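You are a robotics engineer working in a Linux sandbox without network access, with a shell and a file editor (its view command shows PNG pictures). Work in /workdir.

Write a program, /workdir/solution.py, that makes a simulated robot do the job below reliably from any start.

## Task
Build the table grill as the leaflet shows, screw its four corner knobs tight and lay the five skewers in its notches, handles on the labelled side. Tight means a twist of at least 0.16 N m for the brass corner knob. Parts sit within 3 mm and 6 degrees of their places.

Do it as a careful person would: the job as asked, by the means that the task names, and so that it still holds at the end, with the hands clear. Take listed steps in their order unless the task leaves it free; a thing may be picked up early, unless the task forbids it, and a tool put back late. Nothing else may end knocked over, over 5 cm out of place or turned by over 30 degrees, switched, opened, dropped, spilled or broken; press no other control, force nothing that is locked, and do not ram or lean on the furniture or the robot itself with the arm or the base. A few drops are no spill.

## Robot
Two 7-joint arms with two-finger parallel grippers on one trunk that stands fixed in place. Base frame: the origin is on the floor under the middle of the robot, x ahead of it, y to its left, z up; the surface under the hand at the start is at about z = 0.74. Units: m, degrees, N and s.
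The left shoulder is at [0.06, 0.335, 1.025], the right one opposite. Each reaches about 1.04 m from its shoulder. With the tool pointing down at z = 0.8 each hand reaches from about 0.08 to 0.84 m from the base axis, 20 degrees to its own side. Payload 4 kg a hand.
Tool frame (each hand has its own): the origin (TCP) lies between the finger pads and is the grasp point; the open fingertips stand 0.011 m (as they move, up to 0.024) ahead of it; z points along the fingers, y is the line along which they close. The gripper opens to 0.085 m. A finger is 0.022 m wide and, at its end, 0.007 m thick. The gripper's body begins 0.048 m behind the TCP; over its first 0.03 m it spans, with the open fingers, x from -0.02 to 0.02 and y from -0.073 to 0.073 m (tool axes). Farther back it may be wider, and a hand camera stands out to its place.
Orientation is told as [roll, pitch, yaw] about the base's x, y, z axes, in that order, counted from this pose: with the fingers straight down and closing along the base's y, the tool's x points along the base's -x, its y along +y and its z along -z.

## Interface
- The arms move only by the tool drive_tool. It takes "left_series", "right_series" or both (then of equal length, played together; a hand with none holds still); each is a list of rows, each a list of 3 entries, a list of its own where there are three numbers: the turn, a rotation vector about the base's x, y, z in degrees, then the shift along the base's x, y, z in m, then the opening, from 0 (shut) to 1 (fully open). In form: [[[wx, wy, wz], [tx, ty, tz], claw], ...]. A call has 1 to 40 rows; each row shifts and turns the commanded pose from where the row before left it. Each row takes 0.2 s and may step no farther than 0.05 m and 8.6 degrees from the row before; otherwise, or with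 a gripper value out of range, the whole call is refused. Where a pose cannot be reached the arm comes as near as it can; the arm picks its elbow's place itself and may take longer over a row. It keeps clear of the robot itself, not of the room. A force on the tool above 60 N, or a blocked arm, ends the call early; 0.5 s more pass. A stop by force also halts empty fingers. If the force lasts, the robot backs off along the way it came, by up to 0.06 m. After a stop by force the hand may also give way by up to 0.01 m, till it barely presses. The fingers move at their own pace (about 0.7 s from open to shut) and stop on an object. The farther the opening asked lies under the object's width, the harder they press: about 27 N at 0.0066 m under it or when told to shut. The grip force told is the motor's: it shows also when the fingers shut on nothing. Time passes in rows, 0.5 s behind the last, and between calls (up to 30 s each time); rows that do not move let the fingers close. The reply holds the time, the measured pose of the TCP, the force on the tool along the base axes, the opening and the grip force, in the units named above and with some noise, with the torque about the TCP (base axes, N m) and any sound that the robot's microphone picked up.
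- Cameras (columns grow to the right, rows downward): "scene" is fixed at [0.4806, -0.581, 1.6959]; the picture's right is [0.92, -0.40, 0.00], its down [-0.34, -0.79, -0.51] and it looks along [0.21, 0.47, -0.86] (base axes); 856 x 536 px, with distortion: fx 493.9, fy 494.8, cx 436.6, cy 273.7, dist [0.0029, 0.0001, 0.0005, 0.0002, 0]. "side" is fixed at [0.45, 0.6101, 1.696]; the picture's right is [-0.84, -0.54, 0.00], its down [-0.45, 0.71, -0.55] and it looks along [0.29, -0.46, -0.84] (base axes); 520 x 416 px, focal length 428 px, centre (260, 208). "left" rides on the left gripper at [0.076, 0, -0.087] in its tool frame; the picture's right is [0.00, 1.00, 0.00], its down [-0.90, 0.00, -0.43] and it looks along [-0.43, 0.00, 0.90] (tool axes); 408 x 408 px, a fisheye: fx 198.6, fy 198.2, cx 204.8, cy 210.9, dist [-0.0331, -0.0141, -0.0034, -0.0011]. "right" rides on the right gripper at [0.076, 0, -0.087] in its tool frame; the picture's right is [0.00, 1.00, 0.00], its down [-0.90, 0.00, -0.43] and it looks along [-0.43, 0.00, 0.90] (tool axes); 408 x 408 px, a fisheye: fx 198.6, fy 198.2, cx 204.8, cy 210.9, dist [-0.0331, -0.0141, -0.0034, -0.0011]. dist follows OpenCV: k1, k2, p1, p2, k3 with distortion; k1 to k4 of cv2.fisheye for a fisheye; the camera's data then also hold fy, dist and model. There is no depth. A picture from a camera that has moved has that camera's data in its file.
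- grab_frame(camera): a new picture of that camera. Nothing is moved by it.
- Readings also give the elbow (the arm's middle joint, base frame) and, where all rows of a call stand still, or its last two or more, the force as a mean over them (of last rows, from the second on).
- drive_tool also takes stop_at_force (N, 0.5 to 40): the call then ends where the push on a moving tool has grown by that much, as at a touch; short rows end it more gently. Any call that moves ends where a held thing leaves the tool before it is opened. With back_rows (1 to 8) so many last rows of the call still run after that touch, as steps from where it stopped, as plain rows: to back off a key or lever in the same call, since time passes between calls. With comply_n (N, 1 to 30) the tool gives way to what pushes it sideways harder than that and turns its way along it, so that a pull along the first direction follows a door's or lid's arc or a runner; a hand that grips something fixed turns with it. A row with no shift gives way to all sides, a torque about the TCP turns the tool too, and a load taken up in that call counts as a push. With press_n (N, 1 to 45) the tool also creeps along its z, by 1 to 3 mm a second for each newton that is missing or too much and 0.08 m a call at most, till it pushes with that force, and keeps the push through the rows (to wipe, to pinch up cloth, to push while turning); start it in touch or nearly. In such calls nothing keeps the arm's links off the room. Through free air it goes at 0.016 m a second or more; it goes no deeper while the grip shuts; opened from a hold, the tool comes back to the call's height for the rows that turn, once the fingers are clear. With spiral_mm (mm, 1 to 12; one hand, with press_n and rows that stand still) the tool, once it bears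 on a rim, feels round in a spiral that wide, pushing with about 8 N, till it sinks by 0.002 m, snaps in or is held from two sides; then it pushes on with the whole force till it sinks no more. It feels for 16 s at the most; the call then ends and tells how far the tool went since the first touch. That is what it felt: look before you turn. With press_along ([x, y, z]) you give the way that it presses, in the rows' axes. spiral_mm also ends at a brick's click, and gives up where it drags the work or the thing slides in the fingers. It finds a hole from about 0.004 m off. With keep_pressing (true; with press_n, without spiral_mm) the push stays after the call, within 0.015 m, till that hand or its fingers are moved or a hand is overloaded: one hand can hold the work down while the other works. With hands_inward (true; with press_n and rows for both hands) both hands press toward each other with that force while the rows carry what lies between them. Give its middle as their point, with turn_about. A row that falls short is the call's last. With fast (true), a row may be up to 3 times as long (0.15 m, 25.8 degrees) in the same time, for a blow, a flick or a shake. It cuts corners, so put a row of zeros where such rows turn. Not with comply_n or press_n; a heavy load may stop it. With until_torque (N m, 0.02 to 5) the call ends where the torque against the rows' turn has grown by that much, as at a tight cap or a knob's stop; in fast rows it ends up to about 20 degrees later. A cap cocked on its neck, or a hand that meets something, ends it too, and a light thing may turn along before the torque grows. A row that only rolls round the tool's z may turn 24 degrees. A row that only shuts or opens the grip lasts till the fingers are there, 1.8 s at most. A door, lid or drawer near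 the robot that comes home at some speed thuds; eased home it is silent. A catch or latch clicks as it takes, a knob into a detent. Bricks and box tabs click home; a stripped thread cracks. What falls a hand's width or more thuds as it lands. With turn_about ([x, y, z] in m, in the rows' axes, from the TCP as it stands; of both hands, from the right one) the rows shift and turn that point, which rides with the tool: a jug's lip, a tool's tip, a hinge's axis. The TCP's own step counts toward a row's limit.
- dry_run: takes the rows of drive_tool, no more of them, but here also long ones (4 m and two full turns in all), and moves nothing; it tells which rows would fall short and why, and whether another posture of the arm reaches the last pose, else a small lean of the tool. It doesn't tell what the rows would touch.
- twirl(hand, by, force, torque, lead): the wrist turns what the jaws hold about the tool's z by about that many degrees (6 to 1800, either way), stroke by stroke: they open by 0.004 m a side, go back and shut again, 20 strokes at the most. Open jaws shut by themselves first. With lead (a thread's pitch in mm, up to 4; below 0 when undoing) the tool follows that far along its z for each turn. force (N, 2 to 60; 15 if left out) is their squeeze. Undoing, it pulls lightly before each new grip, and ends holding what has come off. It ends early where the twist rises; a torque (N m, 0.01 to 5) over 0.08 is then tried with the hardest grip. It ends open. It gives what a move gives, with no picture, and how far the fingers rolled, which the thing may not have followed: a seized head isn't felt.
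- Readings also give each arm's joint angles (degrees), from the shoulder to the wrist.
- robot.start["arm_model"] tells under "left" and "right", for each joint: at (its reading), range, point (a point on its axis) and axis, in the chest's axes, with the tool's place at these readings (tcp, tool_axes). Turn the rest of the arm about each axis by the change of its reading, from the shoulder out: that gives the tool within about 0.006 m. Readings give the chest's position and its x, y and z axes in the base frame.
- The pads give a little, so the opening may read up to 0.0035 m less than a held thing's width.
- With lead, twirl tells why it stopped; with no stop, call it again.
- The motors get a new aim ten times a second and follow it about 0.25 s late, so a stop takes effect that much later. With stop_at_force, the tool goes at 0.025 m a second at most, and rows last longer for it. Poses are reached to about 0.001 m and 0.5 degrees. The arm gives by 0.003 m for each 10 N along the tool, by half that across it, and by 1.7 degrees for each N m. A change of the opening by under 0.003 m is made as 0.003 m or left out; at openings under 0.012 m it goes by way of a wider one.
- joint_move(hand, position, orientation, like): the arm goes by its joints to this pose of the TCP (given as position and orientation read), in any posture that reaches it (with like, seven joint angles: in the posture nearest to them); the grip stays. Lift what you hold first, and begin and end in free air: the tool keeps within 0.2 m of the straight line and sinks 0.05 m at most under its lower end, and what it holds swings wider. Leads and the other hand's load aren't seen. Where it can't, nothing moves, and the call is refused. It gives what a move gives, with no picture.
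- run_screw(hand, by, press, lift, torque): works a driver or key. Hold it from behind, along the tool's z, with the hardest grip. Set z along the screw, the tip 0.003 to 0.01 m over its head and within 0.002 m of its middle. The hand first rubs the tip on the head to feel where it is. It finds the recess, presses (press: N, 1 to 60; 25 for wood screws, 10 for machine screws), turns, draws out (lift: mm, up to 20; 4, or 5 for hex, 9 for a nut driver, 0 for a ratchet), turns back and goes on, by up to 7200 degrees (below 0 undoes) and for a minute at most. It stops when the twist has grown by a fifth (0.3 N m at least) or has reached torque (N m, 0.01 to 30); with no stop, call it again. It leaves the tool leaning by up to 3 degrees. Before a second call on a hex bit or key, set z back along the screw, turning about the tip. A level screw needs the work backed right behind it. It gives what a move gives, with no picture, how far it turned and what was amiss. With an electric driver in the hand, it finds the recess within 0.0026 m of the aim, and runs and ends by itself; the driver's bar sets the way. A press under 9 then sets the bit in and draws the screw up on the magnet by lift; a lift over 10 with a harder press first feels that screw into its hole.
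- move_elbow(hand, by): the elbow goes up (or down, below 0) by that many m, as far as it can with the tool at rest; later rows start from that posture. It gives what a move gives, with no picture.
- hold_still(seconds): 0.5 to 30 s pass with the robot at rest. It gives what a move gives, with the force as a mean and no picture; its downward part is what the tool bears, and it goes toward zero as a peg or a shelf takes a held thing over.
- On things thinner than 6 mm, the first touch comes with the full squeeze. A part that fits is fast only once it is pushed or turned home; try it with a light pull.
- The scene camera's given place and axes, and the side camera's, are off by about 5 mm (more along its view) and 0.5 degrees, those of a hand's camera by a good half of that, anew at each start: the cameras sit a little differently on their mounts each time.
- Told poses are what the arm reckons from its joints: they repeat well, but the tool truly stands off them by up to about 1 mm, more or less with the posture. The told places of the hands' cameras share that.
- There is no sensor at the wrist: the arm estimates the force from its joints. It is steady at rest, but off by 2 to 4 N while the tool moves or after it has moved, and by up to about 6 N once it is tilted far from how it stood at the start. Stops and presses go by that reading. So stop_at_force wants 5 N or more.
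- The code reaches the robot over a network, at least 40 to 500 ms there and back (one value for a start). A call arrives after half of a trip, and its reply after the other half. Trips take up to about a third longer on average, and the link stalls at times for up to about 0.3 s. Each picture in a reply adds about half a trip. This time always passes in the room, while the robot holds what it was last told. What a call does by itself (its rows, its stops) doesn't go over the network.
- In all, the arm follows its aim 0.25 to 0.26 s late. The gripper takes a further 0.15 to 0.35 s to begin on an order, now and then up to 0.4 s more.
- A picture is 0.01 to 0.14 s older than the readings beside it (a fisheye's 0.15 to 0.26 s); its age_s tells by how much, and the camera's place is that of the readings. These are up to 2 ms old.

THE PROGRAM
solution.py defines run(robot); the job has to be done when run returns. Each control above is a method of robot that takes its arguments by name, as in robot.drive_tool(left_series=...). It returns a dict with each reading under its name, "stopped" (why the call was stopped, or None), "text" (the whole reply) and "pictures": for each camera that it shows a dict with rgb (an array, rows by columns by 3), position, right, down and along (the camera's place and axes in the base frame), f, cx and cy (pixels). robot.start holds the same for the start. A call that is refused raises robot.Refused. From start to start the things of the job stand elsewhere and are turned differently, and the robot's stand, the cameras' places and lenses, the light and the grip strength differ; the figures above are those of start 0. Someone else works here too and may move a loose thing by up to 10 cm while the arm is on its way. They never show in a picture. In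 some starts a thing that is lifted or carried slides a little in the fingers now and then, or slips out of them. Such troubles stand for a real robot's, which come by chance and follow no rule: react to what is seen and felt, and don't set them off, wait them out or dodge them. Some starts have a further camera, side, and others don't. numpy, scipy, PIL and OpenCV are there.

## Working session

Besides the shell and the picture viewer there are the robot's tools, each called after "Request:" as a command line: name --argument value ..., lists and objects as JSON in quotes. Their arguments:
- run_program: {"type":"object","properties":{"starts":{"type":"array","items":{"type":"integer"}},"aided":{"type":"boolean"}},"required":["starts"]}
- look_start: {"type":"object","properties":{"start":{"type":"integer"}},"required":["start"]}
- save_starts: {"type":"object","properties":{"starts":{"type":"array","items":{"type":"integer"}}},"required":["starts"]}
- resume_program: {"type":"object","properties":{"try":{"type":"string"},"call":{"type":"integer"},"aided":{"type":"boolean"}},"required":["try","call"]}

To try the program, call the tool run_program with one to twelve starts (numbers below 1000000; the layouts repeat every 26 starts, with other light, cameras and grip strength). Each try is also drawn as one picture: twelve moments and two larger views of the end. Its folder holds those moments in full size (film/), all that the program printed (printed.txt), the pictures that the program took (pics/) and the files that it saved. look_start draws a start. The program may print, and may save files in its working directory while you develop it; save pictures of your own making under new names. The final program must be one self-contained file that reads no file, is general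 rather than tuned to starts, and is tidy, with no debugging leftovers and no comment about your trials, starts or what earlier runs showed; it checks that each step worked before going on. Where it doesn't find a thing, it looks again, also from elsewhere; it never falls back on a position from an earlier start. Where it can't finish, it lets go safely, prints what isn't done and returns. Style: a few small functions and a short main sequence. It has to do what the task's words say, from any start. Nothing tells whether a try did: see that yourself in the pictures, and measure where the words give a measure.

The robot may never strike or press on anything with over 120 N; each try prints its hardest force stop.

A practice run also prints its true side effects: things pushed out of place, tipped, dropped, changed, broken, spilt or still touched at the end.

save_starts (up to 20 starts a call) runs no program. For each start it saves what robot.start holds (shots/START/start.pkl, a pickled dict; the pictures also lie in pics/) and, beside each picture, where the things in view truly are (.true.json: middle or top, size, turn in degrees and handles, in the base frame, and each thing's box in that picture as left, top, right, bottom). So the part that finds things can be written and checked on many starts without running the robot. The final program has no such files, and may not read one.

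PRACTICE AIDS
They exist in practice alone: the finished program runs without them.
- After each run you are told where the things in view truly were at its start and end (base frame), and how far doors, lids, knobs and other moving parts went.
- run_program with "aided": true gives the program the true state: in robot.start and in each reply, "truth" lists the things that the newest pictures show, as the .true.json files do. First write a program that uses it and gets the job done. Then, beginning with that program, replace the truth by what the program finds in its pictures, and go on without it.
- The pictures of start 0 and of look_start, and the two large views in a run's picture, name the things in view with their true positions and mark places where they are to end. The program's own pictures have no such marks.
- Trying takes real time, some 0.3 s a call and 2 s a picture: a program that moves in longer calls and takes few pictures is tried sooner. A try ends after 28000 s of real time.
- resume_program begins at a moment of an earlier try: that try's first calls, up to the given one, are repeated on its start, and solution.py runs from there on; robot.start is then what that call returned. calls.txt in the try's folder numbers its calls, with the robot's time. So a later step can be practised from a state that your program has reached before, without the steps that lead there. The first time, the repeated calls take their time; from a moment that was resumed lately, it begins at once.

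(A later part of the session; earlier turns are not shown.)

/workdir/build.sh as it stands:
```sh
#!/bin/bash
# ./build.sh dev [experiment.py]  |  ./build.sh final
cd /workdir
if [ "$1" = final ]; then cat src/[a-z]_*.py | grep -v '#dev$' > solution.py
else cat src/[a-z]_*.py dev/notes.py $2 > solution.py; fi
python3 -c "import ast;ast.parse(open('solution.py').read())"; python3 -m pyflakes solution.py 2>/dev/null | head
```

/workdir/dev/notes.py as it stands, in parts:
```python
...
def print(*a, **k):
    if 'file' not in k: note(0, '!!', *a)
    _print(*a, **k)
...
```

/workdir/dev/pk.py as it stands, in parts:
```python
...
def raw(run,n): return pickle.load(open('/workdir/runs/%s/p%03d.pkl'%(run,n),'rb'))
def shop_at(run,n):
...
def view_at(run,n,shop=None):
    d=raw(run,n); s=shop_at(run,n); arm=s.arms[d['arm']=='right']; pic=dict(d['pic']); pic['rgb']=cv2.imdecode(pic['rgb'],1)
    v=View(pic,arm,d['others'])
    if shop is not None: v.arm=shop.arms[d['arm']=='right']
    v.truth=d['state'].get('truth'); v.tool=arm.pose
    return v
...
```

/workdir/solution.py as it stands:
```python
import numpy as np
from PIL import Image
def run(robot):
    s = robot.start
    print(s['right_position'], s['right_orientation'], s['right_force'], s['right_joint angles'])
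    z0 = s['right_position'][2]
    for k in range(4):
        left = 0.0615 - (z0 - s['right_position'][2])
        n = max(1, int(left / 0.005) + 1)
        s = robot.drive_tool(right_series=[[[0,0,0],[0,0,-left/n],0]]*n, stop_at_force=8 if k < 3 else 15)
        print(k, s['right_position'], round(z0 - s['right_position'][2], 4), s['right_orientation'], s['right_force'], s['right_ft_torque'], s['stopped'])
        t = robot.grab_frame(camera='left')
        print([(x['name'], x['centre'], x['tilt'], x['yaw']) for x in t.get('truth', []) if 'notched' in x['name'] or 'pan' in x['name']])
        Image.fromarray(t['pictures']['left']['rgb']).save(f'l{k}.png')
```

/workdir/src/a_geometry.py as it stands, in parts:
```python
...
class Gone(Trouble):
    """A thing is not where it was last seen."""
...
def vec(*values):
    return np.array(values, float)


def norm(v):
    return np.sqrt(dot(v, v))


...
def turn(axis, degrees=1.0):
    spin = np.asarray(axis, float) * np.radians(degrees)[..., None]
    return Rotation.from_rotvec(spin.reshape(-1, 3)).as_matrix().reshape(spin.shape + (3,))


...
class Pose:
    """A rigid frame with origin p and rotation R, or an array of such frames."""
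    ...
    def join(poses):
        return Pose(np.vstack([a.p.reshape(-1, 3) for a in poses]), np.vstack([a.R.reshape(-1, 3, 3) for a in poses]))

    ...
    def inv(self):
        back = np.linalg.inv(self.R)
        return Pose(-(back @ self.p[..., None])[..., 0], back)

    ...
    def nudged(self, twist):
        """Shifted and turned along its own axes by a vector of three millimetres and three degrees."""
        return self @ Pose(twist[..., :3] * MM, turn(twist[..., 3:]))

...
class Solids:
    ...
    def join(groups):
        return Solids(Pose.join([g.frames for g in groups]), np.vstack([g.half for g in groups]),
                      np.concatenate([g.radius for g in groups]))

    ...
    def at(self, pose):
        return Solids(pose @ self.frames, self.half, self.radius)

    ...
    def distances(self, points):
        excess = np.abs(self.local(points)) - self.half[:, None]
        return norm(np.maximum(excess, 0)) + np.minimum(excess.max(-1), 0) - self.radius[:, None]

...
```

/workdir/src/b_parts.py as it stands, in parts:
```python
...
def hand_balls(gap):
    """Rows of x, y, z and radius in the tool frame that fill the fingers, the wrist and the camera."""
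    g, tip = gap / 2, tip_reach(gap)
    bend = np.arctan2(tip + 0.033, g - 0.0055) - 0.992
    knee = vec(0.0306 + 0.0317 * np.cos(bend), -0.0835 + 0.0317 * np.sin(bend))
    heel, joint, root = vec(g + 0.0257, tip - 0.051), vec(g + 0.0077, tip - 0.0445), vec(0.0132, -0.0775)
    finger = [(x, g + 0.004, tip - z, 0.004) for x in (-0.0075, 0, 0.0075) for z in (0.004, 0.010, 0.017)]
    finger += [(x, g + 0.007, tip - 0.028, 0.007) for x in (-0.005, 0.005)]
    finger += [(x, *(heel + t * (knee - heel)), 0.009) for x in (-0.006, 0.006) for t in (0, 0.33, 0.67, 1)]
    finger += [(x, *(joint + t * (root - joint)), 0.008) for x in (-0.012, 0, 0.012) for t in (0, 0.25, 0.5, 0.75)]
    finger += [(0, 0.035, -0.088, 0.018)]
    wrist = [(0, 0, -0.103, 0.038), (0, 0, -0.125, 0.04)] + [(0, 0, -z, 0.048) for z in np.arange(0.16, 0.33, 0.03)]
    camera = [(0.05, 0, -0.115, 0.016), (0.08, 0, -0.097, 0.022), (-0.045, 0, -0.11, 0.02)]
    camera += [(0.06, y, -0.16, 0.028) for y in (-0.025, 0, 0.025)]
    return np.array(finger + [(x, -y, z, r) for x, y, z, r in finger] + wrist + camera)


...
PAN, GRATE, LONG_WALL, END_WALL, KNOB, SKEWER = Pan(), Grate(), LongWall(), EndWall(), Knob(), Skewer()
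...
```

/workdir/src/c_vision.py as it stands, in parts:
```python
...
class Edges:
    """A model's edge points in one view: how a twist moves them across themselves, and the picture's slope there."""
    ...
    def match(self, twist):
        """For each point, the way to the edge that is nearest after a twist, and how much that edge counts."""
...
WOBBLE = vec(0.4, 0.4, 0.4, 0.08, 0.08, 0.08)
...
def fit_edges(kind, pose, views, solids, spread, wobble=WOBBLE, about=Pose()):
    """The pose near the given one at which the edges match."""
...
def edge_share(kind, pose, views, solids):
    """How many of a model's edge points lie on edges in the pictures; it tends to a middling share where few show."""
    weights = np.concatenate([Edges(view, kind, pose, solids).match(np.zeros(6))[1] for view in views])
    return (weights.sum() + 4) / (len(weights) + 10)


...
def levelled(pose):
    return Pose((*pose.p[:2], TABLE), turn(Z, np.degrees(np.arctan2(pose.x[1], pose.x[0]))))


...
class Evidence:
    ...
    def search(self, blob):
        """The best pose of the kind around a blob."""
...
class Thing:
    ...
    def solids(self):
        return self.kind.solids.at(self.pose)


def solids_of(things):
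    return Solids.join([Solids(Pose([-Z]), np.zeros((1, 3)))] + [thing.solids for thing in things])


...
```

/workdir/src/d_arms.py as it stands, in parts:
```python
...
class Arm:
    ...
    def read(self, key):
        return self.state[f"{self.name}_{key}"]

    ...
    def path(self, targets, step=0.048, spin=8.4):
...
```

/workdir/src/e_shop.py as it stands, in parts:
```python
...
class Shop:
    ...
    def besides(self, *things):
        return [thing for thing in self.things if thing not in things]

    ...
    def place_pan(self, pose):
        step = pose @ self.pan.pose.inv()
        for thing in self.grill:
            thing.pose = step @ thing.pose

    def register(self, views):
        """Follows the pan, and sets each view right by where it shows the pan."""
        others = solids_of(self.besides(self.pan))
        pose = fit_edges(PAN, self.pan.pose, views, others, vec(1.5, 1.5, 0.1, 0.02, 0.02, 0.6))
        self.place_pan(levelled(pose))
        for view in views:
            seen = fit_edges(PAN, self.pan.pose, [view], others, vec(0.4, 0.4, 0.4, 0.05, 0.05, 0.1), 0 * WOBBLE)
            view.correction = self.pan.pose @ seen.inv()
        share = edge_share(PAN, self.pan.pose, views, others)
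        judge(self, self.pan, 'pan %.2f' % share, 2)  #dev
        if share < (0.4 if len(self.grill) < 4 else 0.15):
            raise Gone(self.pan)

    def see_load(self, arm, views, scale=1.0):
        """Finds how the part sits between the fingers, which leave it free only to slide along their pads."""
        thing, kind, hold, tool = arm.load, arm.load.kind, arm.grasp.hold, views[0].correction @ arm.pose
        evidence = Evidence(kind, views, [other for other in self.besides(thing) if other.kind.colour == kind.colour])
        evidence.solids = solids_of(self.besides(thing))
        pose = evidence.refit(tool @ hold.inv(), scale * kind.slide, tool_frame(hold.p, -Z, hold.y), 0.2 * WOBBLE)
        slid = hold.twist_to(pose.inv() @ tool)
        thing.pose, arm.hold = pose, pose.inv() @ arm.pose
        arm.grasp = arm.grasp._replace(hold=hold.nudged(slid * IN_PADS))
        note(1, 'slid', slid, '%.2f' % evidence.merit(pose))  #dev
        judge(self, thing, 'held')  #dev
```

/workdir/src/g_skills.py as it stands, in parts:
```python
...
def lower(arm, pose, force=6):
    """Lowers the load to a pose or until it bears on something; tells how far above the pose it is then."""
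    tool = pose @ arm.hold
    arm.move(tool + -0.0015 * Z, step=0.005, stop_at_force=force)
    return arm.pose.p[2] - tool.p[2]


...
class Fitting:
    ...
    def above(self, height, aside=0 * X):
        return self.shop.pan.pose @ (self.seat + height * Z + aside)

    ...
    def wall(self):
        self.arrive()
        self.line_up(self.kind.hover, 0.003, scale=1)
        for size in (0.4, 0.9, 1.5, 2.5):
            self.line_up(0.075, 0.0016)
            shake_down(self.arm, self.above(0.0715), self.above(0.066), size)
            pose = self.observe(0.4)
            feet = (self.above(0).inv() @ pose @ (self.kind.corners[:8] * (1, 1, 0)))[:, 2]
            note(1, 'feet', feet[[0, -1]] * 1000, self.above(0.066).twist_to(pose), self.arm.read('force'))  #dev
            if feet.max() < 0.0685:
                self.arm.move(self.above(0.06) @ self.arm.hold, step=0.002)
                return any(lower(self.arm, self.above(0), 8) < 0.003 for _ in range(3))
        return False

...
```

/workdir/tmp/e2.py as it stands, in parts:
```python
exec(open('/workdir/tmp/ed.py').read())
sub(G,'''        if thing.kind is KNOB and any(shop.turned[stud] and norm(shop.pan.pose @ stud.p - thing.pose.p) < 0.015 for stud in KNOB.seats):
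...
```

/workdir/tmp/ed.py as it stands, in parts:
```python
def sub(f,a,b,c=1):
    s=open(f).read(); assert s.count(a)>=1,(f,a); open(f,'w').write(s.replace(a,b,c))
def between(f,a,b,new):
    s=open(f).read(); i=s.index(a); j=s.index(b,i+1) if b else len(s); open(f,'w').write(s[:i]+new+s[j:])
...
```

```bash
cd /workdir && ./build.sh dev && cat > tmp/t47.py <<'EOF'
import sys; sys.path.insert(0,'/workdir')
from solution import *
R = Rotation.from_euler("xyz", [-0.1, 54.7, -90.3], degrees=True).as_matrix()
tool = Pose((0.7703, -0.0036, 0.8515), R @ turn(Y,180))
pan = Pose((0.705,0.035,0.74))
S = PAN.solids.at(pan)
for gap in (0.002, 0.014):
    b = hand_balls(gap)
    d = S.distances(tool @ b[:, :3]) - b[:,3]
    i = np.unravel_index(d.argmin(), d.shape)
    print(gap, d.min()*1000, b[i[1]]*1000, S.frames.p[i[0]]*1000)
print('stud top in tool frame', tool.inv() @ (pan @ vec(0.065,-0.13,0.122))*1000, tool.inv() @ (pan @ vec(0.065,-0.127,0.122))*1000, tool.inv() @ (pan @ vec(0.065,-0.119,0.1105))*1000)
EOF
python3 tmp/t47.py; grep -n "plan long wall" runs/025_*/log.txt | grep True | cut -c1-160; ls runs/026_start47 runs/026_start47/film
```

```text
0.002 6.906340807506326 [ -45.    0. -110.   20.] [770. -95. 856.]
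0.014 6.906340807506326 [ -45.    0. -110.   20.] [770. -95. 856.]
stud top in tool frame [-44.2   0.  -80.7] [-42.5   0.  -78.2] [-47.3   0.  -65. ]
runs/025_start28/log.txt:133: 256 c128 p35 plan long wall right 3.6 True [670. 145. 778.] lean 44 slant 0 
runs/025_start28/log.txt:139: 272 c131 p37 plan long wall right 3.6 True [669. 144. 778.] lean 44 slant 0 
runs/025_start28/log.txt:172: 344 c143 p49 plan long wall left 0.6 True [670. 197. 777.] lean 11 slant 0 
runs/025_start28/log.txt:178: 359 c146 p51 plan long wall left 0.6 True [669. 197. 778.] lean 11 slant 0 
runs/025_start29/log.txt:124: 244 c136 p33 plan long wall left 7.6 True [671. 346. 778.] lean 44 slant 0 
runs/025_start29/log.txt:129: 260 c139 p35 plan long wall left 7.6 True [670. 346. 778.] lean 44 slant 0 
runs/025_start29/log.txt:159: 339 c153 p45 plan long wall left 0.1 True [671. 398. 777.] lean 0 slant 0 
runs/025_start29/log.txt:164: 352 c156 p47 plan long wall left 0.1 True [670. 398. 777.] lean 0 slant 0 
runs/025_start32/log.txt:129: 258 c119 p35 plan long wall right 4.3 True [670. 196. 778.] lean 44 slant 0 
runs/025_start32/log.txt:135: 271 c121 p37 plan long wall right 4.1 True [670. 195. 778.] lean 44 slant 0 
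runs/025_start32/log.txt:163: 335 c129 p47 plan long wall left 0.3 True [670. 247. 778.] lean 11 slant 0 
runs/025_start32/log.txt:169: 348 c131 p49 plan long wall left 0.3 True [669. 247. 778.] lean 11 slant 0 
runs/025_start33/log.txt:147: 268 c128 p43 plan long wall left 6.4 True [721. 196. 777.] lean 44 slant 0 
runs/025_start33/log.txt:153: 277 c130 p45 plan long wall left 6.4 True [720. 196. 778.] lean 45 slant 14 
runs/025_start33/log.txt:187: 346 c141 p57 plan long wall left 1.0 True [722. 247. 778.] lean 22 slant 0 
runs/025_start33/log.txt:192: 357 c144 p59 plan long wall left 0.9 True [720. 246. 778.] lean 22 slant 0 
runs/025_start36/log.txt:172: 342 c134 p48 plan long wall right 2.8 True [720. 145. 779.] lean 44 slant 0 
runs/025_start36/log.txt:178: 357 c136 p50 plan long wall right 2.8 True [720. 145. 778.] lean 44 slant 0 
runs/025_start36/log.txt:209: 433 c146 p60 plan long wall left 1.3 True [721. 197. 778.] lean 22 slant 0 
runs/025_start36/log.txt:215: 445 c148 p62 plan long wall left 1.3 True [720. 198. 778.] lean 22 slant 0 
runs/025_start40/log.txt:125: 228 c 99 p33 plan long wall left 7.6 True [670. 345. 779.] lean 44 slant 0 
runs/025_start40/log.txt:130: 242 c102 p35 plan long wall left 7.6 True [670. 345. 778.] lean 44 slant 0 
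runs/025_start40/log.txt:160: 318 c117 p45 plan long wall left 0.1 True [670. 397. 779.] lean 0 slant 0 
runs/025_start40/log.txt:165: 332 c118 p47 plan long wall left 0.1 True [670. 397. 778.] lean 0 slant 0 
runs/025_start41/log.txt:143: 304 c148 p40 plan long wall left 7.6 True [671. 346. 778.] lean 44 slant 0 
runs/025_start41/log.txt:148: 315 c151 p42 plan long wall left 7.7 True [671. 345. 777.] lean 44 slant 0 
runs/025_start41/log.txt:180: 391 c162 p54 plan long wall left 0.1 True [671. 397. 777.] lean 0 slant 0 
runs/025_start41/log.txt:185: 404 c165 p56 plan long wall left 0.1 True [670. 397. 778.] lean 0 slant 0 
runs/025_start42/log.txt:141: 258 c136 p37 plan long wall left 7.7 True [670. 346. 777.] lean 44 slant 0 
runs/025_start42/log.txt:146: 271 c139 p39 plan long wall left 7.4 True [670. 344. 779.] lean 44 slant 0 
runs/025_start42/log.txt:176: 341 c154 p49 plan long wall left 0.1 True [668. 396. 777.] lean 0 slant 0 
runs/025_start42/log.txt:181: 356 c157 p51 plan long wall left 0.1 True [669. 396. 779.] lean 0 slant 0 
runs/025_start47/log.txt:138: 276 c121 p45 plan long wall right 6.9 True [671. 245. 778.] lean 55 slant 0 
runs/025_start47/log.txt:144: 294 c123 p47 plan long wall right 6.9 True [671. 245. 778.] lean 55 slant 0 
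runs/025_start47/log.txt:253: 577 c158 p89 plan long wall left 0.2 True [671. 297. 777.] lean 0 slant 0 
runs/025_start47/log.txt:259: 592 c160 p91 plan long wall left 0.2 True [670. 297. 777.] lean 0 slant 0 
runs/025_start48/log.txt:154: 316 c145 p39 plan long wall right 7.1 True [670. 246. 777.] lean 55 slant 0 
runs/025_start48/log.txt:160: 335 c148 p41 plan long wall right 7.0 True [670. 244. 778.] lean 55 slant 0 
runs/025_start48/log.txt:190: 407 c158 p51 plan long wall left 0.2 True [670. 297. 778.] lean 0 slant 0 
runs/025_start48/log.txt:196: 422 c160 p53 plan long wall left 0.2 True [670. 296. 778.] lean 0 slant 0 
runs/025_start49/log.txt:125: 230 c115 p33 plan long wall right 7.0 True [670. 246. 777.] lean 55 slant 0 
runs/025_start49/log.txt:131: 246 c118 p35 plan long wall right 6.9 True [670. 245. 779.] lean 55 slant 0 
runs/025_start49/log.txt:163: 324 c131 p45 plan long wall left 0.2 True [670. 297. 777.] lean 0 slant 0 
runs/025_start49/log.txt:169: 342 c133 p47 plan long wall left 0.2 True [669. 297. 778.] lean 0 slant 0 
runs/025_start51/log.txt:140: 346 c132 p39 plan long wall left 7.4 True [670. 345. 777.] lean 44 slant 0 
runs/025_start51/log.txt:145: 358 c135 p41 plan long wall left 7.4 True [669. 345. 778.] lean 44 slant 0 
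runs/025_start51/log.txt:174: 452 c146 p51 plan long wall left 0.1 True [670. 397. 777.] lean 0 slant 0 
runs/025_start51/log.txt:179: 463 c149 p53 plan long wall left 0.1 True [669. 397. 778.] lean 0 slant 0 
runs/026_start47:
calls.txt
film
film.png
l0.png
l1.png
l2.png
l3.png
pics
printed.txt
solution.py

runs/026_start47/film:
00_0s.png
01_17s.png
02_34s.png
03_50s.png
04_68s.png
05_118s.png
06_158s.png
07_190s.png
08_227s.png
09_269s.png
10_322s.png
11_359s.png
```

```bash
cd /workdir && python3 -c "
from PIL import Image
a=Image.open('runs/026_start47/l3.png').resize((816,816),Image.LANCZOS); b=Image.open('runs/026_start47/film/11_359s.png'); print(b.size)
o=Image.new('RGB',(816+b.size[0],max(816,b.size[1]))); o.paste(a,(0,0)); o.paste(b,(816,0)); o.save('tmp/o.png')"; grep -n "plan long wall" -A22 runs/025_start48/log.txt | grep -i "feet\|misfit\|refined long" | head -8;  grep -n "plan long wall" -A22 runs/025_start49/log.txt | grep -i "feet\|misfit\|refined long" | head -8
```

```text
(640, 400)
178- 385 c154 p48   feet [67.4 66.3] [ 1.1 -0.5  0.9  0.2 -0.3 -0.1] [2.0, 0.2, -2.1]
218- 474 c167 p62   feet [66.7 65.4] [ 0.4  0.3  0.1  0.3 -0.3 -0.1] [-0.1, -0.6, -2.1]
151- 304 c125 p42   feet [66.7 66.7] [ 0.3  0.3  0.7 -0.1 -0.   0.1] [-2.8, 3.7, -6.4]
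187- 391 c139 p54   feet [67.1 66.1] [ 0.6 -0.   0.6  0.1 -0.2 -0. ] [-0.9, -0.3, -2.5]
```

View /workdir/tmp/o.png

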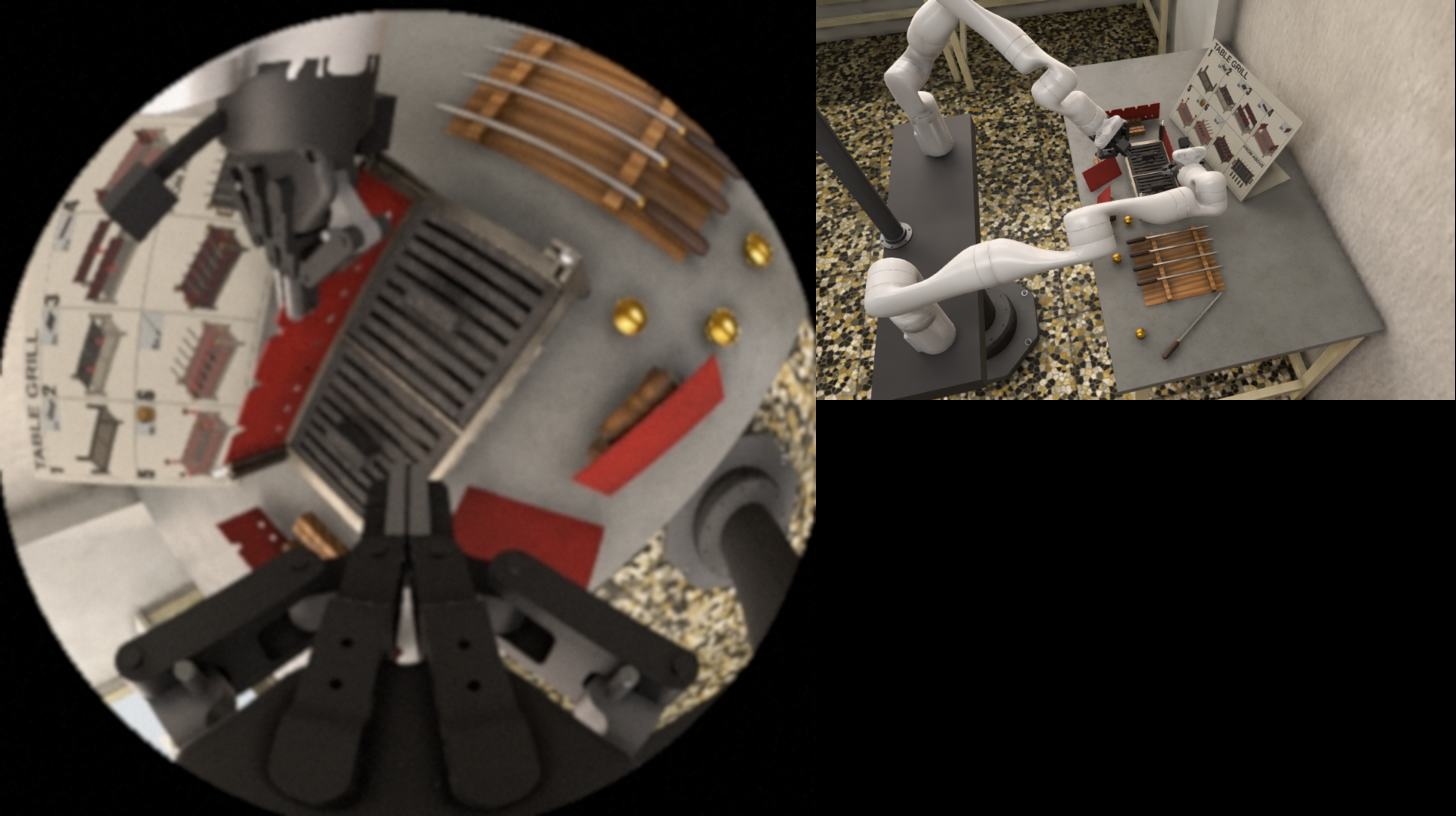

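```bash
cd /workdir && cat dev/pk.py | head -60; cat tmp/ed.py; sed -n '/^1291/,/^1500/p' runs/025_start42/log.txt | cut -c1-170 | head -60
```

```text
import sys,time,pickle,os,glob; sys.path.insert(0,'/workdir/dev'); import vw
for f in sorted(glob.glob('/workdir/src/[a-z]_*.py')): exec(compile(open(f).read(),f,'exec'))
DEBUG=os.environ.get('D')
np.set_printoptions(precision=1, suppress=True, linewidth=200)
def note(level,*a):
    if DEBUG: print('   ',*a)
def judge(*a,**k): pass
KINDS={k.name:k for k in (PAN,BENCH,LEAFLET,*PARTS)}
class FakeRobot: pass
def raw(run,n): return pickle.load(open('/workdir/runs/%s/p%03d.pkl'%(run,n),'rb'))
def shop_at(run,n):
    d=raw(run,n); r=FakeRobot(); r.start=d['state']; shop=Shop(r)
    for a in shop.arms:
        p,R,a.bias,a.white=d['arms'][a.name]; a.eye=Pose(p,turn(rotvec(R)))
    for name,p,R,seated,held in d['things']:
        t=Thing(KINDS[name],Pose(p,turn(rotvec(R)))); t.seat=True if seated else None; t.held=held; shop.things.append(t)
        if name=='pan': shop.pan=t
        if name=='bench': shop.bench=t
    shop.truth=d['state'].get('truth')
    return shop
def view_at(run,n,shop=None):
    d=raw(run,n); s=shop_at(run,n); arm=s.arms[d['arm']=='right']; pic=dict(d['pic']); pic['rgb']=cv2.imdecode(pic['rgb'],1)
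    v=View(pic,arm,d['others'])
    if shop is not None: v.arm=shop.arms[d['arm']=='right']
    v.truth=d['state'].get('truth'); v.tool=arm.pose
    return v
def draw(view,things,scale=2,colour=(0,255,0)):
    im=cv2.resize(np.ascontiguousarray(view.rgb[:,:,::-1]),None,fx=scale,fy=scale,interpolation=cv2.INTER_CUBIC)
    for k,p in things:
        q=k.patches[:,:3]*MM; P=np.vstack([k.edges[:,0],np.reshape(k.marks,(-1,7))[:,:3]*MM]) if k.edge_boxes else np.vstack([q[np.abs(dot(unit(k.patches[:,3:6]),unit(p.inv()@view.camera.p-q)))<0.3],k.line_points])
        for u in view.project(p@P): cv2.circle(im,tuple(((u+0.5)*scale-0.5).round().astype(int).tolist()),0,colour,-1)
    return im
def sheet(ims,cols,path='/workdir/tmp/o.png'):
    ims=list(ims)+[ims[0]*0]*(-len(ims)%cols)
    cv2.imwrite(path,np.vstack([np.hstack(ims[i:i+cols]) for i in range(0,len(ims),cols)]))
TRUE = {'pan': ('pan', (0, 0, 0.061), 90), 'grate': ('grate', (0, 0, 0.014), 90), 'long wall': ('notched', (0, 0, 0.035), 0),
        'end wall': ('end wall', (0, -0.014, 0.035), 0), 'knob': ('knob', (0, 0, 0.01175), None), 'skewer': ('skewer', (0, 0, 0), 90)}
def err(kind,pose,truth):
    key,centre,dyaw=TRUE[kind.name]; c=pose@vec(*centre); near=[t for t in truth if key in t['name']]
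    if not near: return np.full(5,np.nan)
    t=min(near,key=lambda t:norm(t['centre']-c)); yaw=np.degrees(np.arctan2(pose.x[1],pose.x[0]))
    return np.r_[(c-t['centre'])*1000, 0 if dyaw is None else (yaw-t['yaw']-dyaw+90)%180-90, angle(pose.z,Z)-t['tilt']]
if __name__=='__main__':
    run=sys.argv[1]; ims=[]
    for n in sys.argv[2:]:
        n=int(n); v=view_at(run,n); s=shop_at(run,n)
        im=draw(v,[(t.kind,t.pose) for t in s.things if t.kind not in (BENCH,)] if not os.environ.get('N') else [],float(os.environ.get('S',1.5)))
        cv2.putText(im,str(n),(5,20),0,0.7,(255,255,255),2); ims.append(im)
    sheet(ims,min(len(ims),int(os.environ.get('C',3))))
def sub(f,a,b,c=1):
    s=open(f).read(); assert s.count(a)>=1,(f,a); open(f,'w').write(s.replace(a,b,c))
def between(f,a,b,new):
    s=open(f).read(); i=s.index(a); j=s.index(b,i+1) if b else len(s); open(f,'w').write(s[:i]+new+s[j:])
A,B,C,D,E,F,G=['/workdir/src/'+n for n in ('a_geometry.py','b_parts.py','c_vision.py','d_arms.py','e_shop.py','f_plan.py','g_skills.py')]
1291 c265 p116   knob height -0.0006260672137970991 None : [-0.0002, -0.0002, -0.0014] chest position: [-0.0005, -0.0001, 1.0248] chest axes: [[1.0, 0.0, 0.0004], [0.0, 1
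1295 c265 p116 stuck right stopped in row 4 (right hand): the arm was blocked; the commanded pose is now the measured one [0.63, 0.0122, 0.8846] [1.8, 31.5, 141.2] [56.4,
1295 c265 p116 !! While fitting knob 4: the right arm stopped short: stopped in row 4 (right hand): the arm was blocked; the commanded pose is now the measured one.
1297 c266 p116     travel right 1 0 -0.003
1299 c266 p116 !! While fitting knob 4: the knob has slipped from the hand.
1299 c266 p116     travel right 1 0 0.020
1301 c266 p117     travel right 1 0 0.010
1304 c266 p118     travel right 1 0 0.020
1306 c267 p119     knob 0.54 0.42 -0.15 -0.17
1306 c268 p119     merits knob 2 0.70 0.62 0.70 0.54 0.70
1306 c268 p119   found knob [635.  -0. 855.] err [ -4.5  -4.3 -38.3] yaw 0.0 tilt 0.0/1.0
1306 c269 p119 plan knob right 1.1 True [635.  -0. 855.] lean 10 slant 0 
1306 c269 p119     travel right 1 0 0.006
1311 c269 p120     travel right 1 0 0.005
1314 c270 p121     pan 0.17 pan [701. 133. 801.] err [ 3.1 48.  -0. ] yaw -8.7 tilt 0.0/0.0
1314 c270 p121     merits knob 0 -0.18 -0.25 -0.18 -0.34 -0.18
1314 c270 p121 gone knob -0.18 -0.06 [635.  -0. 855.]
1314 c270 p121 !! While fitting knob 4: the knob is not where it was.
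1314 c270 p121     travel right 1 0 0.016
1317 c270 p122     travel right 1 0 0.001
1319 c271 p123     travel right 1 0 0.002
1321 c271 p124     knob -0.07 -0.18 -0.29 -0.67
1321 c271 p124     travel right 1 0 0.019
1325 c271 p124     travel left 1 0 0.020
1326 c272 p125     travel left 1 0 0.020
1329 c272 p126     travel left 1 0 0.013
1331 c272 p127     travel left 1 0 0.020
1333 c272 p128     travel left 1 0 0.020
1336 c272 p129     travel left 1 0 0.020
1340 c272 p129     travel right 1 0 0.020
1342 c272 p130     travel right 1 0 0.020
1344 c272 p131     travel right 1 0 0.020
1346 c272 p132     travel right 1 0 0.020
1348 c272 p133     travel right 1 0 0.020
1351 c274 p134     knob 0.75 0.61 -0.02 -0.23
1351 c276 p134     merits knob 0 0.91 0.88 0.91 0.55 0.91
1351 c276 p134   found knob [780. -34. 862.] err [-2.3 -1.2  0.3] yaw 0.0 tilt 0.0/0.0
1351 c277 p134 plan knob left 1.8 True [780. -34. 862.] lean 32 slant 0 
1351 c277 p134     travel right 1 0 0.020
1360 c277 p134     travel left 1 0 0.004
1364 c277 p135     travel left 2 1 -0.002
1367 c278 p136     merits knob 0 0.95 0.90 0.95 0.55 0.95
1367 c279 p136   refined 0.95 0.92 knob [780. -33. 865.] err [-2.  -0.1  2.7] yaw 0.0 tilt 0.0/0.0
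1367 c280 p136 plan knob left 2.6 True [780. -33. 865.] lean 32 slant 0 
1367 c280 p136     travel left 2 1 -0.000
1372 c281 p137     merits knob 0 0.97 0.90 0.97 0.49 0.97
1372 c281 p137   refined 0.97 1.02 knob [780. -33. 865.] err [-1.9  0.3  2.9] yaw 0.0 tilt 0.0/0.0
1381 c281 p137   gap 0.0239 short [ 0.5  0.9 -0.5  0.1 -0.1 -0.1]
1384 c281 p137     travel left 2 2 0.000
1386 c282 p137 !! While fitting knob 4: the knob has slipped from the hand.
1386 c282 p137     travel left 1 0 0.020
1390 c282 p137     travel right 1 0 0.020
1393 c282 p138     travel right 1 0 0.019
1396 c283 p139     travel right 1 0 0.011
1400 c284 p140     knob 0.63 -0.02 -0.04 -0.72
1400 c285 p140     merits knob 0 0.80 0.77 0.80 0.43 0.80
1400 c285 p140   found knob [780. -34. 863.] err [-0.8 -0.4  0.6] yaw 0.0 tilt 0.0/0.0
1400 c286 p140 plan knob left 2.0 True [780. -34. 863.] lean 24 slant 0 
1400 c286 p140     travel right 1 0 0.012
1406 c286 p140     travel left 1 0 0.009
```

```bash
cd /workdir && cat > tmp/reg.py <<'EOF'
import sys,re; sys.path.insert(0,'/workdir/dev')
from pk import *
rng=np.random.default_rng(int(sys.argv[2]) if len(sys.argv)>2 else 0)
def shares(shop,views):
    others = solids_of(shop.besides(shop.pan))
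    pose = fit_edges(PAN, shop.pan.pose, views, others, vec(1.5, 1.5, 0.1, 0.02, 0.02, 0.6))
    shop.place_pan(levelled(pose))
    for view in views:
        seen = fit_edges(PAN, shop.pan.pose, [view], others, vec(0.4, 0.4, 0.4, 0.05, 0.05, 0.1), 0 * WOBBLE)
        view.correction = shop.pan.pose @ seen.inv()
    ws={}
    for t in shop.grill:
        if t.kind in (PAN,LONG_WALL,END_WALL,GRATE):
            w=np.concatenate([Edges(v,t.kind,t.pose,solids_of(shop.besides(t))).match(np.zeros(6))[1] for v in views])
            k='wall' if t.kind in (LONG_WALL,END_WALL) else t.kind.name
            ws[k]=np.r_[ws.get(k,[]),w]
    return ws
def fmt(ws): return ' '.join('%s %.2f/%d'%(k[0],(w.sum()+4)/(len(w)+10),len(w)) for k,w in sorted(ws.items()))
for run in sys.argv[1].split(','):
    ns=[int(m.group(1)) for l in open(f'/workdir/runs/{run}/log.txt') if (m:=re.search(r'p(\d+) +pan \d',l))]
    for n in ns[rng.integers(5)::5]:
        out=[]
        for tw in ((0,0,0),(10,0,0),(0,10,0),(*rng.normal(0,30,2),rng.normal(0,5))):
            shop=shop_at(run,n); views=[view_at(run,k,shop) for k in (n-1,n)]
            if len(shop.grill)<4: break
            shop.place_pan(shop.pan.pose.nudged(vec(tw[0],tw[1],0,0,0,tw[2]))); p0=shop_at(run,n).pan.pose
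            ws=shares(shop,views); out.append('%s (%.0f)'%(fmt(ws),norm(shop.pan.pose.p-p0.p)*1000))
        if out: print(run[4:],n,len(shop.grill),' | '.join(out),flush=True)
EOF
(python3 tmp/reg.py 025_start32,025_start36 > tmp/r1.txt &  python3 tmp/reg.py 025_start48,025_start51 1 > tmp/r2.txt; wait); cat tmp/r1.txt tmp/r2.txt
```

```text
start32 52 4 g 0.69/2491 p 0.64/1028 w 0.76/124 (0) | g 0.63/2523 p 0.44/993 w 0.06/125 (7) | g 0.53/2400 p 0.42/1016 w 0.62/116 (14) | g 0.37/2516 p 0.28/1149 w 0.04/110 (17)
start32 66 5 g 0.59/1985 p 0.63/831 w 0.62/357 (0) | g 0.52/2056 p 0.45/842 w 0.12/360 (9) | g 0.53/1913 p 0.46/919 w 0.15/340 (13) | g 0.25/2195 p 0.16/966 w 0.02/371 (31)
start32 80 6 g 0.57/2515 p 0.58/877 w 0.62/420 (0) | g 0.48/2628 p 0.39/921 w 0.10/423 (11) | g 0.45/2554 p 0.36/882 w 0.28/428 (14) | g 0.27/2302 p 0.23/871 w 0.05/364 (18)
start32 95 8 g 0.61/2889 p 0.52/1125 w 0.56/654 (0) | g 0.54/2847 p 0.33/1056 w 0.18/653 (7) | g 0.34/2852 p 0.38/1127 w 0.31/656 (10) | g 0.33/2804 p 0.27/1079 w 0.11/648 (39)
start32 112 11 g 0.60/2070 p 0.46/1003 w 0.59/562 (1) | g 0.49/2127 p 0.27/1016 w 0.19/562 (10) | g 0.53/2193 p 0.29/1030 w 0.34/570 (13) | g 0.19/1959 p 0.20/948 w 0.09/568 (20)
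start32 127 12 g 0.56/2551 p 0.50/900 w 0.64/576 (1) | g 0.50/2502 p 0.35/890 w 0.15/577 (11) | g 0.45/2587 p 0.41/906 w 0.30/608 (14) | g 0.28/2317 p 0.16/966 w 0.06/581 (29)
start32 144 14 g 0.45/2628 p 0.41/1058 w 0.51/626 (0) | g 0.37/2632 p 0.28/1011 w 0.15/637 (11) | g 0.22/2642 p 0.31/1079 w 0.31/627 (5) | g 0.27/2538 p 0.22/1041 w 0.06/637 (21)
start32 159 15 g 0.59/2280 p 0.54/834 w 0.55/560 (0) | g 0.52/2363 p 0.28/885 w 0.13/556 (7) | g 0.50/2224 p 0.46/750 w 0.33/559 (13) | g 0.34/2459 p 0.22/861 w 0.09/576 (25)
start36 67 4 g 0.71/2475 p 0.64/1038 w 0.64/115 (0) | g 0.58/2399 p 0.47/1097 w 0.04/118 (7) | g 0.59/2411 p 0.45/970 w 0.37/107 (14) | g 0.52/2400 p 0.38/992 w 0.38/111 (14)
start36 78 5 g 0.61/2748 p 0.67/966 w 0.70/421 (2) | g 0.50/2787 p 0.44/971 w 0.05/432 (8) | g 0.57/2734 p 0.44/968 w 0.55/420 (12) | g 0.30/2741 p 0.19/959 w 0.13/410 (24)
start36 95 6 g 0.64/3123 p 0.57/1272 w 0.61/620 (0) | g 0.56/3143 p 0.40/1285 w 0.16/625 (10) | g 0.62/3050 p 0.40/1287 w 0.44/609 (12) | g 0.27/2513 p 0.18/1172 w 0.05/459 (62)
start36 107 7 g 0.64/2055 p 0.46/963 w 0.32/534 (0) | g 0.61/2116 p 0.25/1029 w 0.12/564 (6) | g 0.58/1881 p 0.48/972 w 0.11/559 (14) | g 0.24/2499 p 0.17/954 w 0.03/650 (22)
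start36 121 9 g 0.55/2719 p 0.44/1024 w 0.62/651 (0) | g 0.54/2782 p 0.32/1064 w 0.17/615 (6) | g 0.50/2779 p 0.35/1119 w 0.39/688 (13) | g 0.16/2339 p 0.10/1198 w 0.03/636 (73)
start36 143 11 g 0.52/1886 p 0.48/883 w 0.55/498 (0) | g 0.41/1960 p 0.25/900 w 0.21/495 (12) | g 0.32/1986 p 0.30/913 w 0.28/505 (9) | g 0.22/2014 p 0.12/1021 w 0.03/565 (42)
start36 161 13 g 0.52/2433 p 0.43/999 w 0.56/608 (0) | g 0.44/2453 p 0.25/969 w 0.21/609 (10) | g 0.34/2469 p 0.28/992 w 0.31/590 (8) | g 0.27/2555 p 0.17/995 w 0.10/600 (20)
start36 176 14 g 0.55/2116 p 0.48/949 w 0.58/666 (0) | g 0.49/2167 p 0.36/919 w 0.27/664 (5) | g 0.46/2103 p 0.34/930 w 0.32/656 (12) | g 0.35/2115 p 0.24/998 w 0.06/640 (16)
start36 195 16 g 0.62/929 p 0.50/802 w 0.62/566 (0) | g 0.61/928 p 0.48/801 w 0.63/564 (1) | g 0.43/943 p 0.38/803 w 0.41/523 (8) | g 0.20/1489 p 0.19/820 w 0.06/589 (39)
start48 60 4 g 0.69/2313 p 0.63/1046 w 0.85/180 (0) | g 0.56/2251 p 0.45/1222 w 0.06/188 (7) | g 0.60/2256 p 0.43/1021 w 0.53/177 (14) | g 0.49/2068 p 0.26/1159 w 0.03/193 (23)
start48 74 5 g 0.63/3094 p 0.66/1446 w 0.72/524 (0) | g 0.52/3140 p 0.44/1448 w 0.12/513 (10) | g 0.62/3095 p 0.65/1461 w 0.72/524 (2) | g 0.47/3154 p 0.39/1532 w 0.25/529 (15)
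start48 88 6 g 0.58/2456 p 0.60/903 w 0.70/410 (0) | g 0.50/2568 p 0.42/894 w 0.20/399 (10) | g 0.55/2516 p 0.43/891 w 0.29/417 (13) | g 0.44/2365 p 0.41/929 w 0.26/388 (15)
start48 100 7 g 0.64/2212 p 0.52/879 w 0.59/525 (1) | g 0.55/2167 p 0.35/825 w 0.21/543 (7) | g 0.59/2350 p 0.39/903 w 0.33/523 (12) | g 0.42/2129 p 0.31/843 w 0.18/546 (5)
start48 116 8 g 0.60/2077 p 0.51/784 w 0.58/525 (1) | g 0.53/2042 p 0.38/758 w 0.22/531 (9) | g 0.39/2018 p 0.38/825 w 0.37/539 (9) | g 0.52/2099 p 0.39/856 w 0.25/506 (8)
start48 136 11 g 0.60/1979 p 0.51/963 w 0.65/537 (1) | g 0.50/2027 p 0.28/955 w 0.22/535 (10) | g 0.39/2020 p 0.35/972 w 0.33/530 (9) | g 0.25/2233 p 0.15/1124 w 0.03/623 (49)
start48 151 12 g 0.27/2089 p 0.43/964 w 0.55/573 (1) | g 0.46/1996 p 0.26/932 w 0.13/565 (11) | g 0.29/2075 p 0.30/1022 w 0.22/602 (10) | g 0.08/2498 p 0.16/977 w 0.03/567 (59)
start48 168 14 g 0.47/2598 p 0.38/1067 w 0.63/585 (0) | g 0.41/2646 p 0.24/1060 w 0.21/617 (12) | g 0.24/2605 p 0.28/1049 w 0.08/639 (11) | g 0.26/2634 p 0.16/1086 w 0.07/628 (10)
start48 186 15 g 0.51/1903 p 0.46/849 w 0.54/531 (0) | g 0.43/1844 p 0.26/817 w 0.18/522 (10) | g 0.48/1802 p 0.30/797 w 0.26/522 (13) | g 0.24/2111 p 0.20/863 w 0.06/559 (33)
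start51 60 4 g 0.71/2271 p 0.72/1042 w 0.53/133 (0) | g 0.62/2331 p 0.50/1011 w 0.06/134 (6) | g 0.43/2216 p 0.44/990 w 0.45/128 (14) | g 0.28/2687 p 0.16/1079 w 0.08/129 (39)
start51 74 5 g 0.71/1905 p 0.67/1158 w 0.53/330 (0) | g 0.61/1919 p 0.44/1162 w 0.16/335 (9) | g 0.60/1838 p 0.46/1235 w 0.32/329 (13) | g 0.47/1740 p 0.20/1085 w 0.04/335 (29)
start51 88 6 g 0.64/2532 p 0.62/877 w 0.45/416 (0) | g 0.55/2630 p 0.43/893 w 0.14/430 (9) | g 0.31/2578 p 0.41/950 w 0.38/427 (9) | g 0.39/2492 p 0.38/977 w 0.16/398 (15)
start51 103 8 g 0.73/1081 p 0.56/462 w 0.54/265 (1) | g 0.65/1113 p 0.22/493 w 0.17/272 (7) | g 0.39/1105 p 0.43/469 w 0.32/257 (10) | g 0.29/1218 p 0.09/541 w 0.02/301 (27)
start51 119 10 g 0.66/3014 p 0.47/1258 w 0.61/782 (0) | g 0.58/3132 p 0.43/1249 w 0.35/794 (3) | g 0.34/3039 p 0.30/1293 w 0.36/793 (8) | g 0.26/2950 p 0.23/1221 w 0.04/786 (26)
start51 131 11 g 0.63/2805 p 0.47/1089 w 0.44/638 (0) | g 0.57/2840 p 0.38/1090 w 0.13/643 (5) | g 0.28/2785 p 0.29/1080 w 0.25/637 (9) | g 0.26/2548 p 0.17/1049 w 0.03/591 (42)
start51 149 13 g 0.61/2343 p 0.40/938 w 0.48/587 (1) | g 0.61/2343 p 0.41/936 w 0.49/587 (2) | g 0.34/2474 p 0.30/957 w 0.13/567 (11) | g 0.24/2019 p 0.11/860 w 0.05/521 (36)
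start51 164 14 g 0.63/2533 p 0.46/1206 w 0.57/710 (0) | g 0.61/2529 p 0.41/1202 w 0.26/710 (4) | g 0.47/2497 p 0.36/1162 w 0.29/717 (14) | g 0.28/2550 p 0.22/1125 w 0.12/713 (27)
start51 180 16 g 0.67/1320 p 0.62/797 w 0.60/546 (0) | g 0.56/1336 p 0.44/784 w 0.18/536 (4) | g 0.39/1333 p 0.39/807 w 0.32/531 (11) | g 0.36/1418 p 0.35/808 w 0.13/543 (11)
```

```bash
cd /workdir && cat > tmp/e.py <<'EOF'
exec(open('/workdir/tmp/ed.py').read())
between(E,'    def register(self, views):','    def see_load(','''    def grill_share(self, pose, views):
        """How well the pictures bear out the edges of the pan and of the walls in it, with the pan at a pose."""
        step, frame = pose @ self.pan.pose.inv(), [thing for thing in self.grill if thing.kind in (PAN, LONG_WALL, END_WALL)]
        return np.mean([edge_share(thing.kind, step @ thing.pose, views, solids_of(self.besides(thing)).at(step)) for thing in frame])

    def register(self, views):
        """Follows the pan, and sets each view right by where it shows the pan."""
        others = solids_of(self.besides(self.pan))
        near, far = (levelled(fit_edges(PAN, self.pan.pose, views, others, vec(mm, mm, 0.1, 0.02, 0.02, 0.4 * mm))) for mm in (1.5, 7))
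        pushed = norm(far.p - near.p) > 0.002 and self.grill_share(far, views) > self.grill_share(near, views) + 0.08
        self.place_pan(far if pushed else near)
        for view in views:
            seen = fit_edges(PAN, self.pan.pose, [view], others, vec(0.4, 0.4, 0.4, 0.05, 0.05, 0.1), 0 * WOBBLE)
            view.correction = self.pan.pose @ seen.inv()
        share = self.grill_share(self.pan.pose, views)
        judge(self, self.pan, 'pan %.2f%s' % (share, ' pushed' * int(pushed)), 2)  #dev
        if share < (0.4 if len(self.grill) < 4 else 0.3):
            raise Gone(self.pan)

''')
sub(B,'(-0.045, 0, -0.11, 0.02)]','(-0.045, 0, -0.11, 0.02), (-0.035, 0, -0.093, 0.017)]')
sub(G,'return any(lower(self.arm, self.above(0), 8) < 0.003 for _ in range(3))','return any(lower(self.arm, self.above(0), 8) < play for play in (0.003, 0.003, 0.008))')
EOF
python3 tmp/e.py; cat > tmp/reg.py <<'EOF'
import sys,re; sys.path.insert(0,'/workdir/dev')
import pk
from pk import *
rng=np.random.default_rng(1)
last={}
def judge(shop,t,tag,l=0): last['t']=tag[4:]
pk.judge=judge
def reg(shop,views):
    try: shop.register(views); return last['t']
    except Gone: return last['t']+' GONE'
for run in sys.argv[1].split(','):
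    ns=[int(m.group(1)) for l in open(f'/workdir/runs/{run}/log.txt') if (m:=re.search(r'p(\d+) +pan \d',l))]
    for i,n in enumerate(ns[:-2]):
        out=[]
        for tw in [(0,0,0)]+([(8,0,0),(0,10,0),(*rng.normal(0,6,2),rng.normal(0,2)),(*rng.normal(0,30,2),rng.normal(0,5))] if i%8==0 else []):
            shop=shop_at(run,n); views=[view_at(run,k,shop) for k in (n-1,n)]
            if raw(run,n)['state']['time']-raw(run,n-1)['state']['time']>12: views=views[1:]
            p0=shop.pan.pose; shop.place_pan(shop.pan.pose.nudged(vec(tw[0],tw[1],0,0,0,tw[2])))
            t0=time.time(); s=reg(shop,views); out.append('%s (%.0f)'%(s,norm(shop.pan.pose@vec(.065,.13,0)-p0@vec(.065,.13,0))*1000))
        print(run[4:],n,len(shop.grill),len(views),'%.1fs'%(time.time()-t0),' | '.join(out),flush=True)
EOF
(timeout 560 python3 tmp/reg.py 025_start32,025_start36,025_start33,025_start28,025_start40 > tmp/r1.txt &  timeout 560 python3 tmp/reg.py 025_start48,025_start51,025_start29,025_start41,025_start49 > tmp/r2.txt; wait); cat tmp/r1.txt tmp/r2.txt | grep "|"; echo; cat tmp/r1.txt tmp/r2.txt | cut -d'|' -f1 | sort -k6 -n | head -20; cat tmp/r1.txt tmp/r2.txt | cut -d'|' -f1 | grep pushed; wc -l tmp/r1.txt tmp/r2.txt
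```

```text
0 tmp/r1.txt
0 tmp/r2.txt
0 totalTraceback (most recent call last):
  File "/workdir/tmp/reg.py", line 18, in <module>
    p0=shop.pan.pose; shop.place_pan(shop.pan.pose.nudged(vec(tw[0],tw[1],0,0,0,tw[2])))
       ^^^^^^^^^^^^^
AttributeError: 'NoneType' object has no attribute 'pose'
Traceback (most recent call last):
  File "/workdir/tmp/reg.py", line 18, in <module>
    p0=shop.pan.pose; shop.place_pan(shop.pan.pose.nudged(vec(tw[0],tw[1],0,0,0,tw[2])))
       ^^^^^^^^^^^^^
AttributeError: 'NoneType' object has no attribute 'pose'
```

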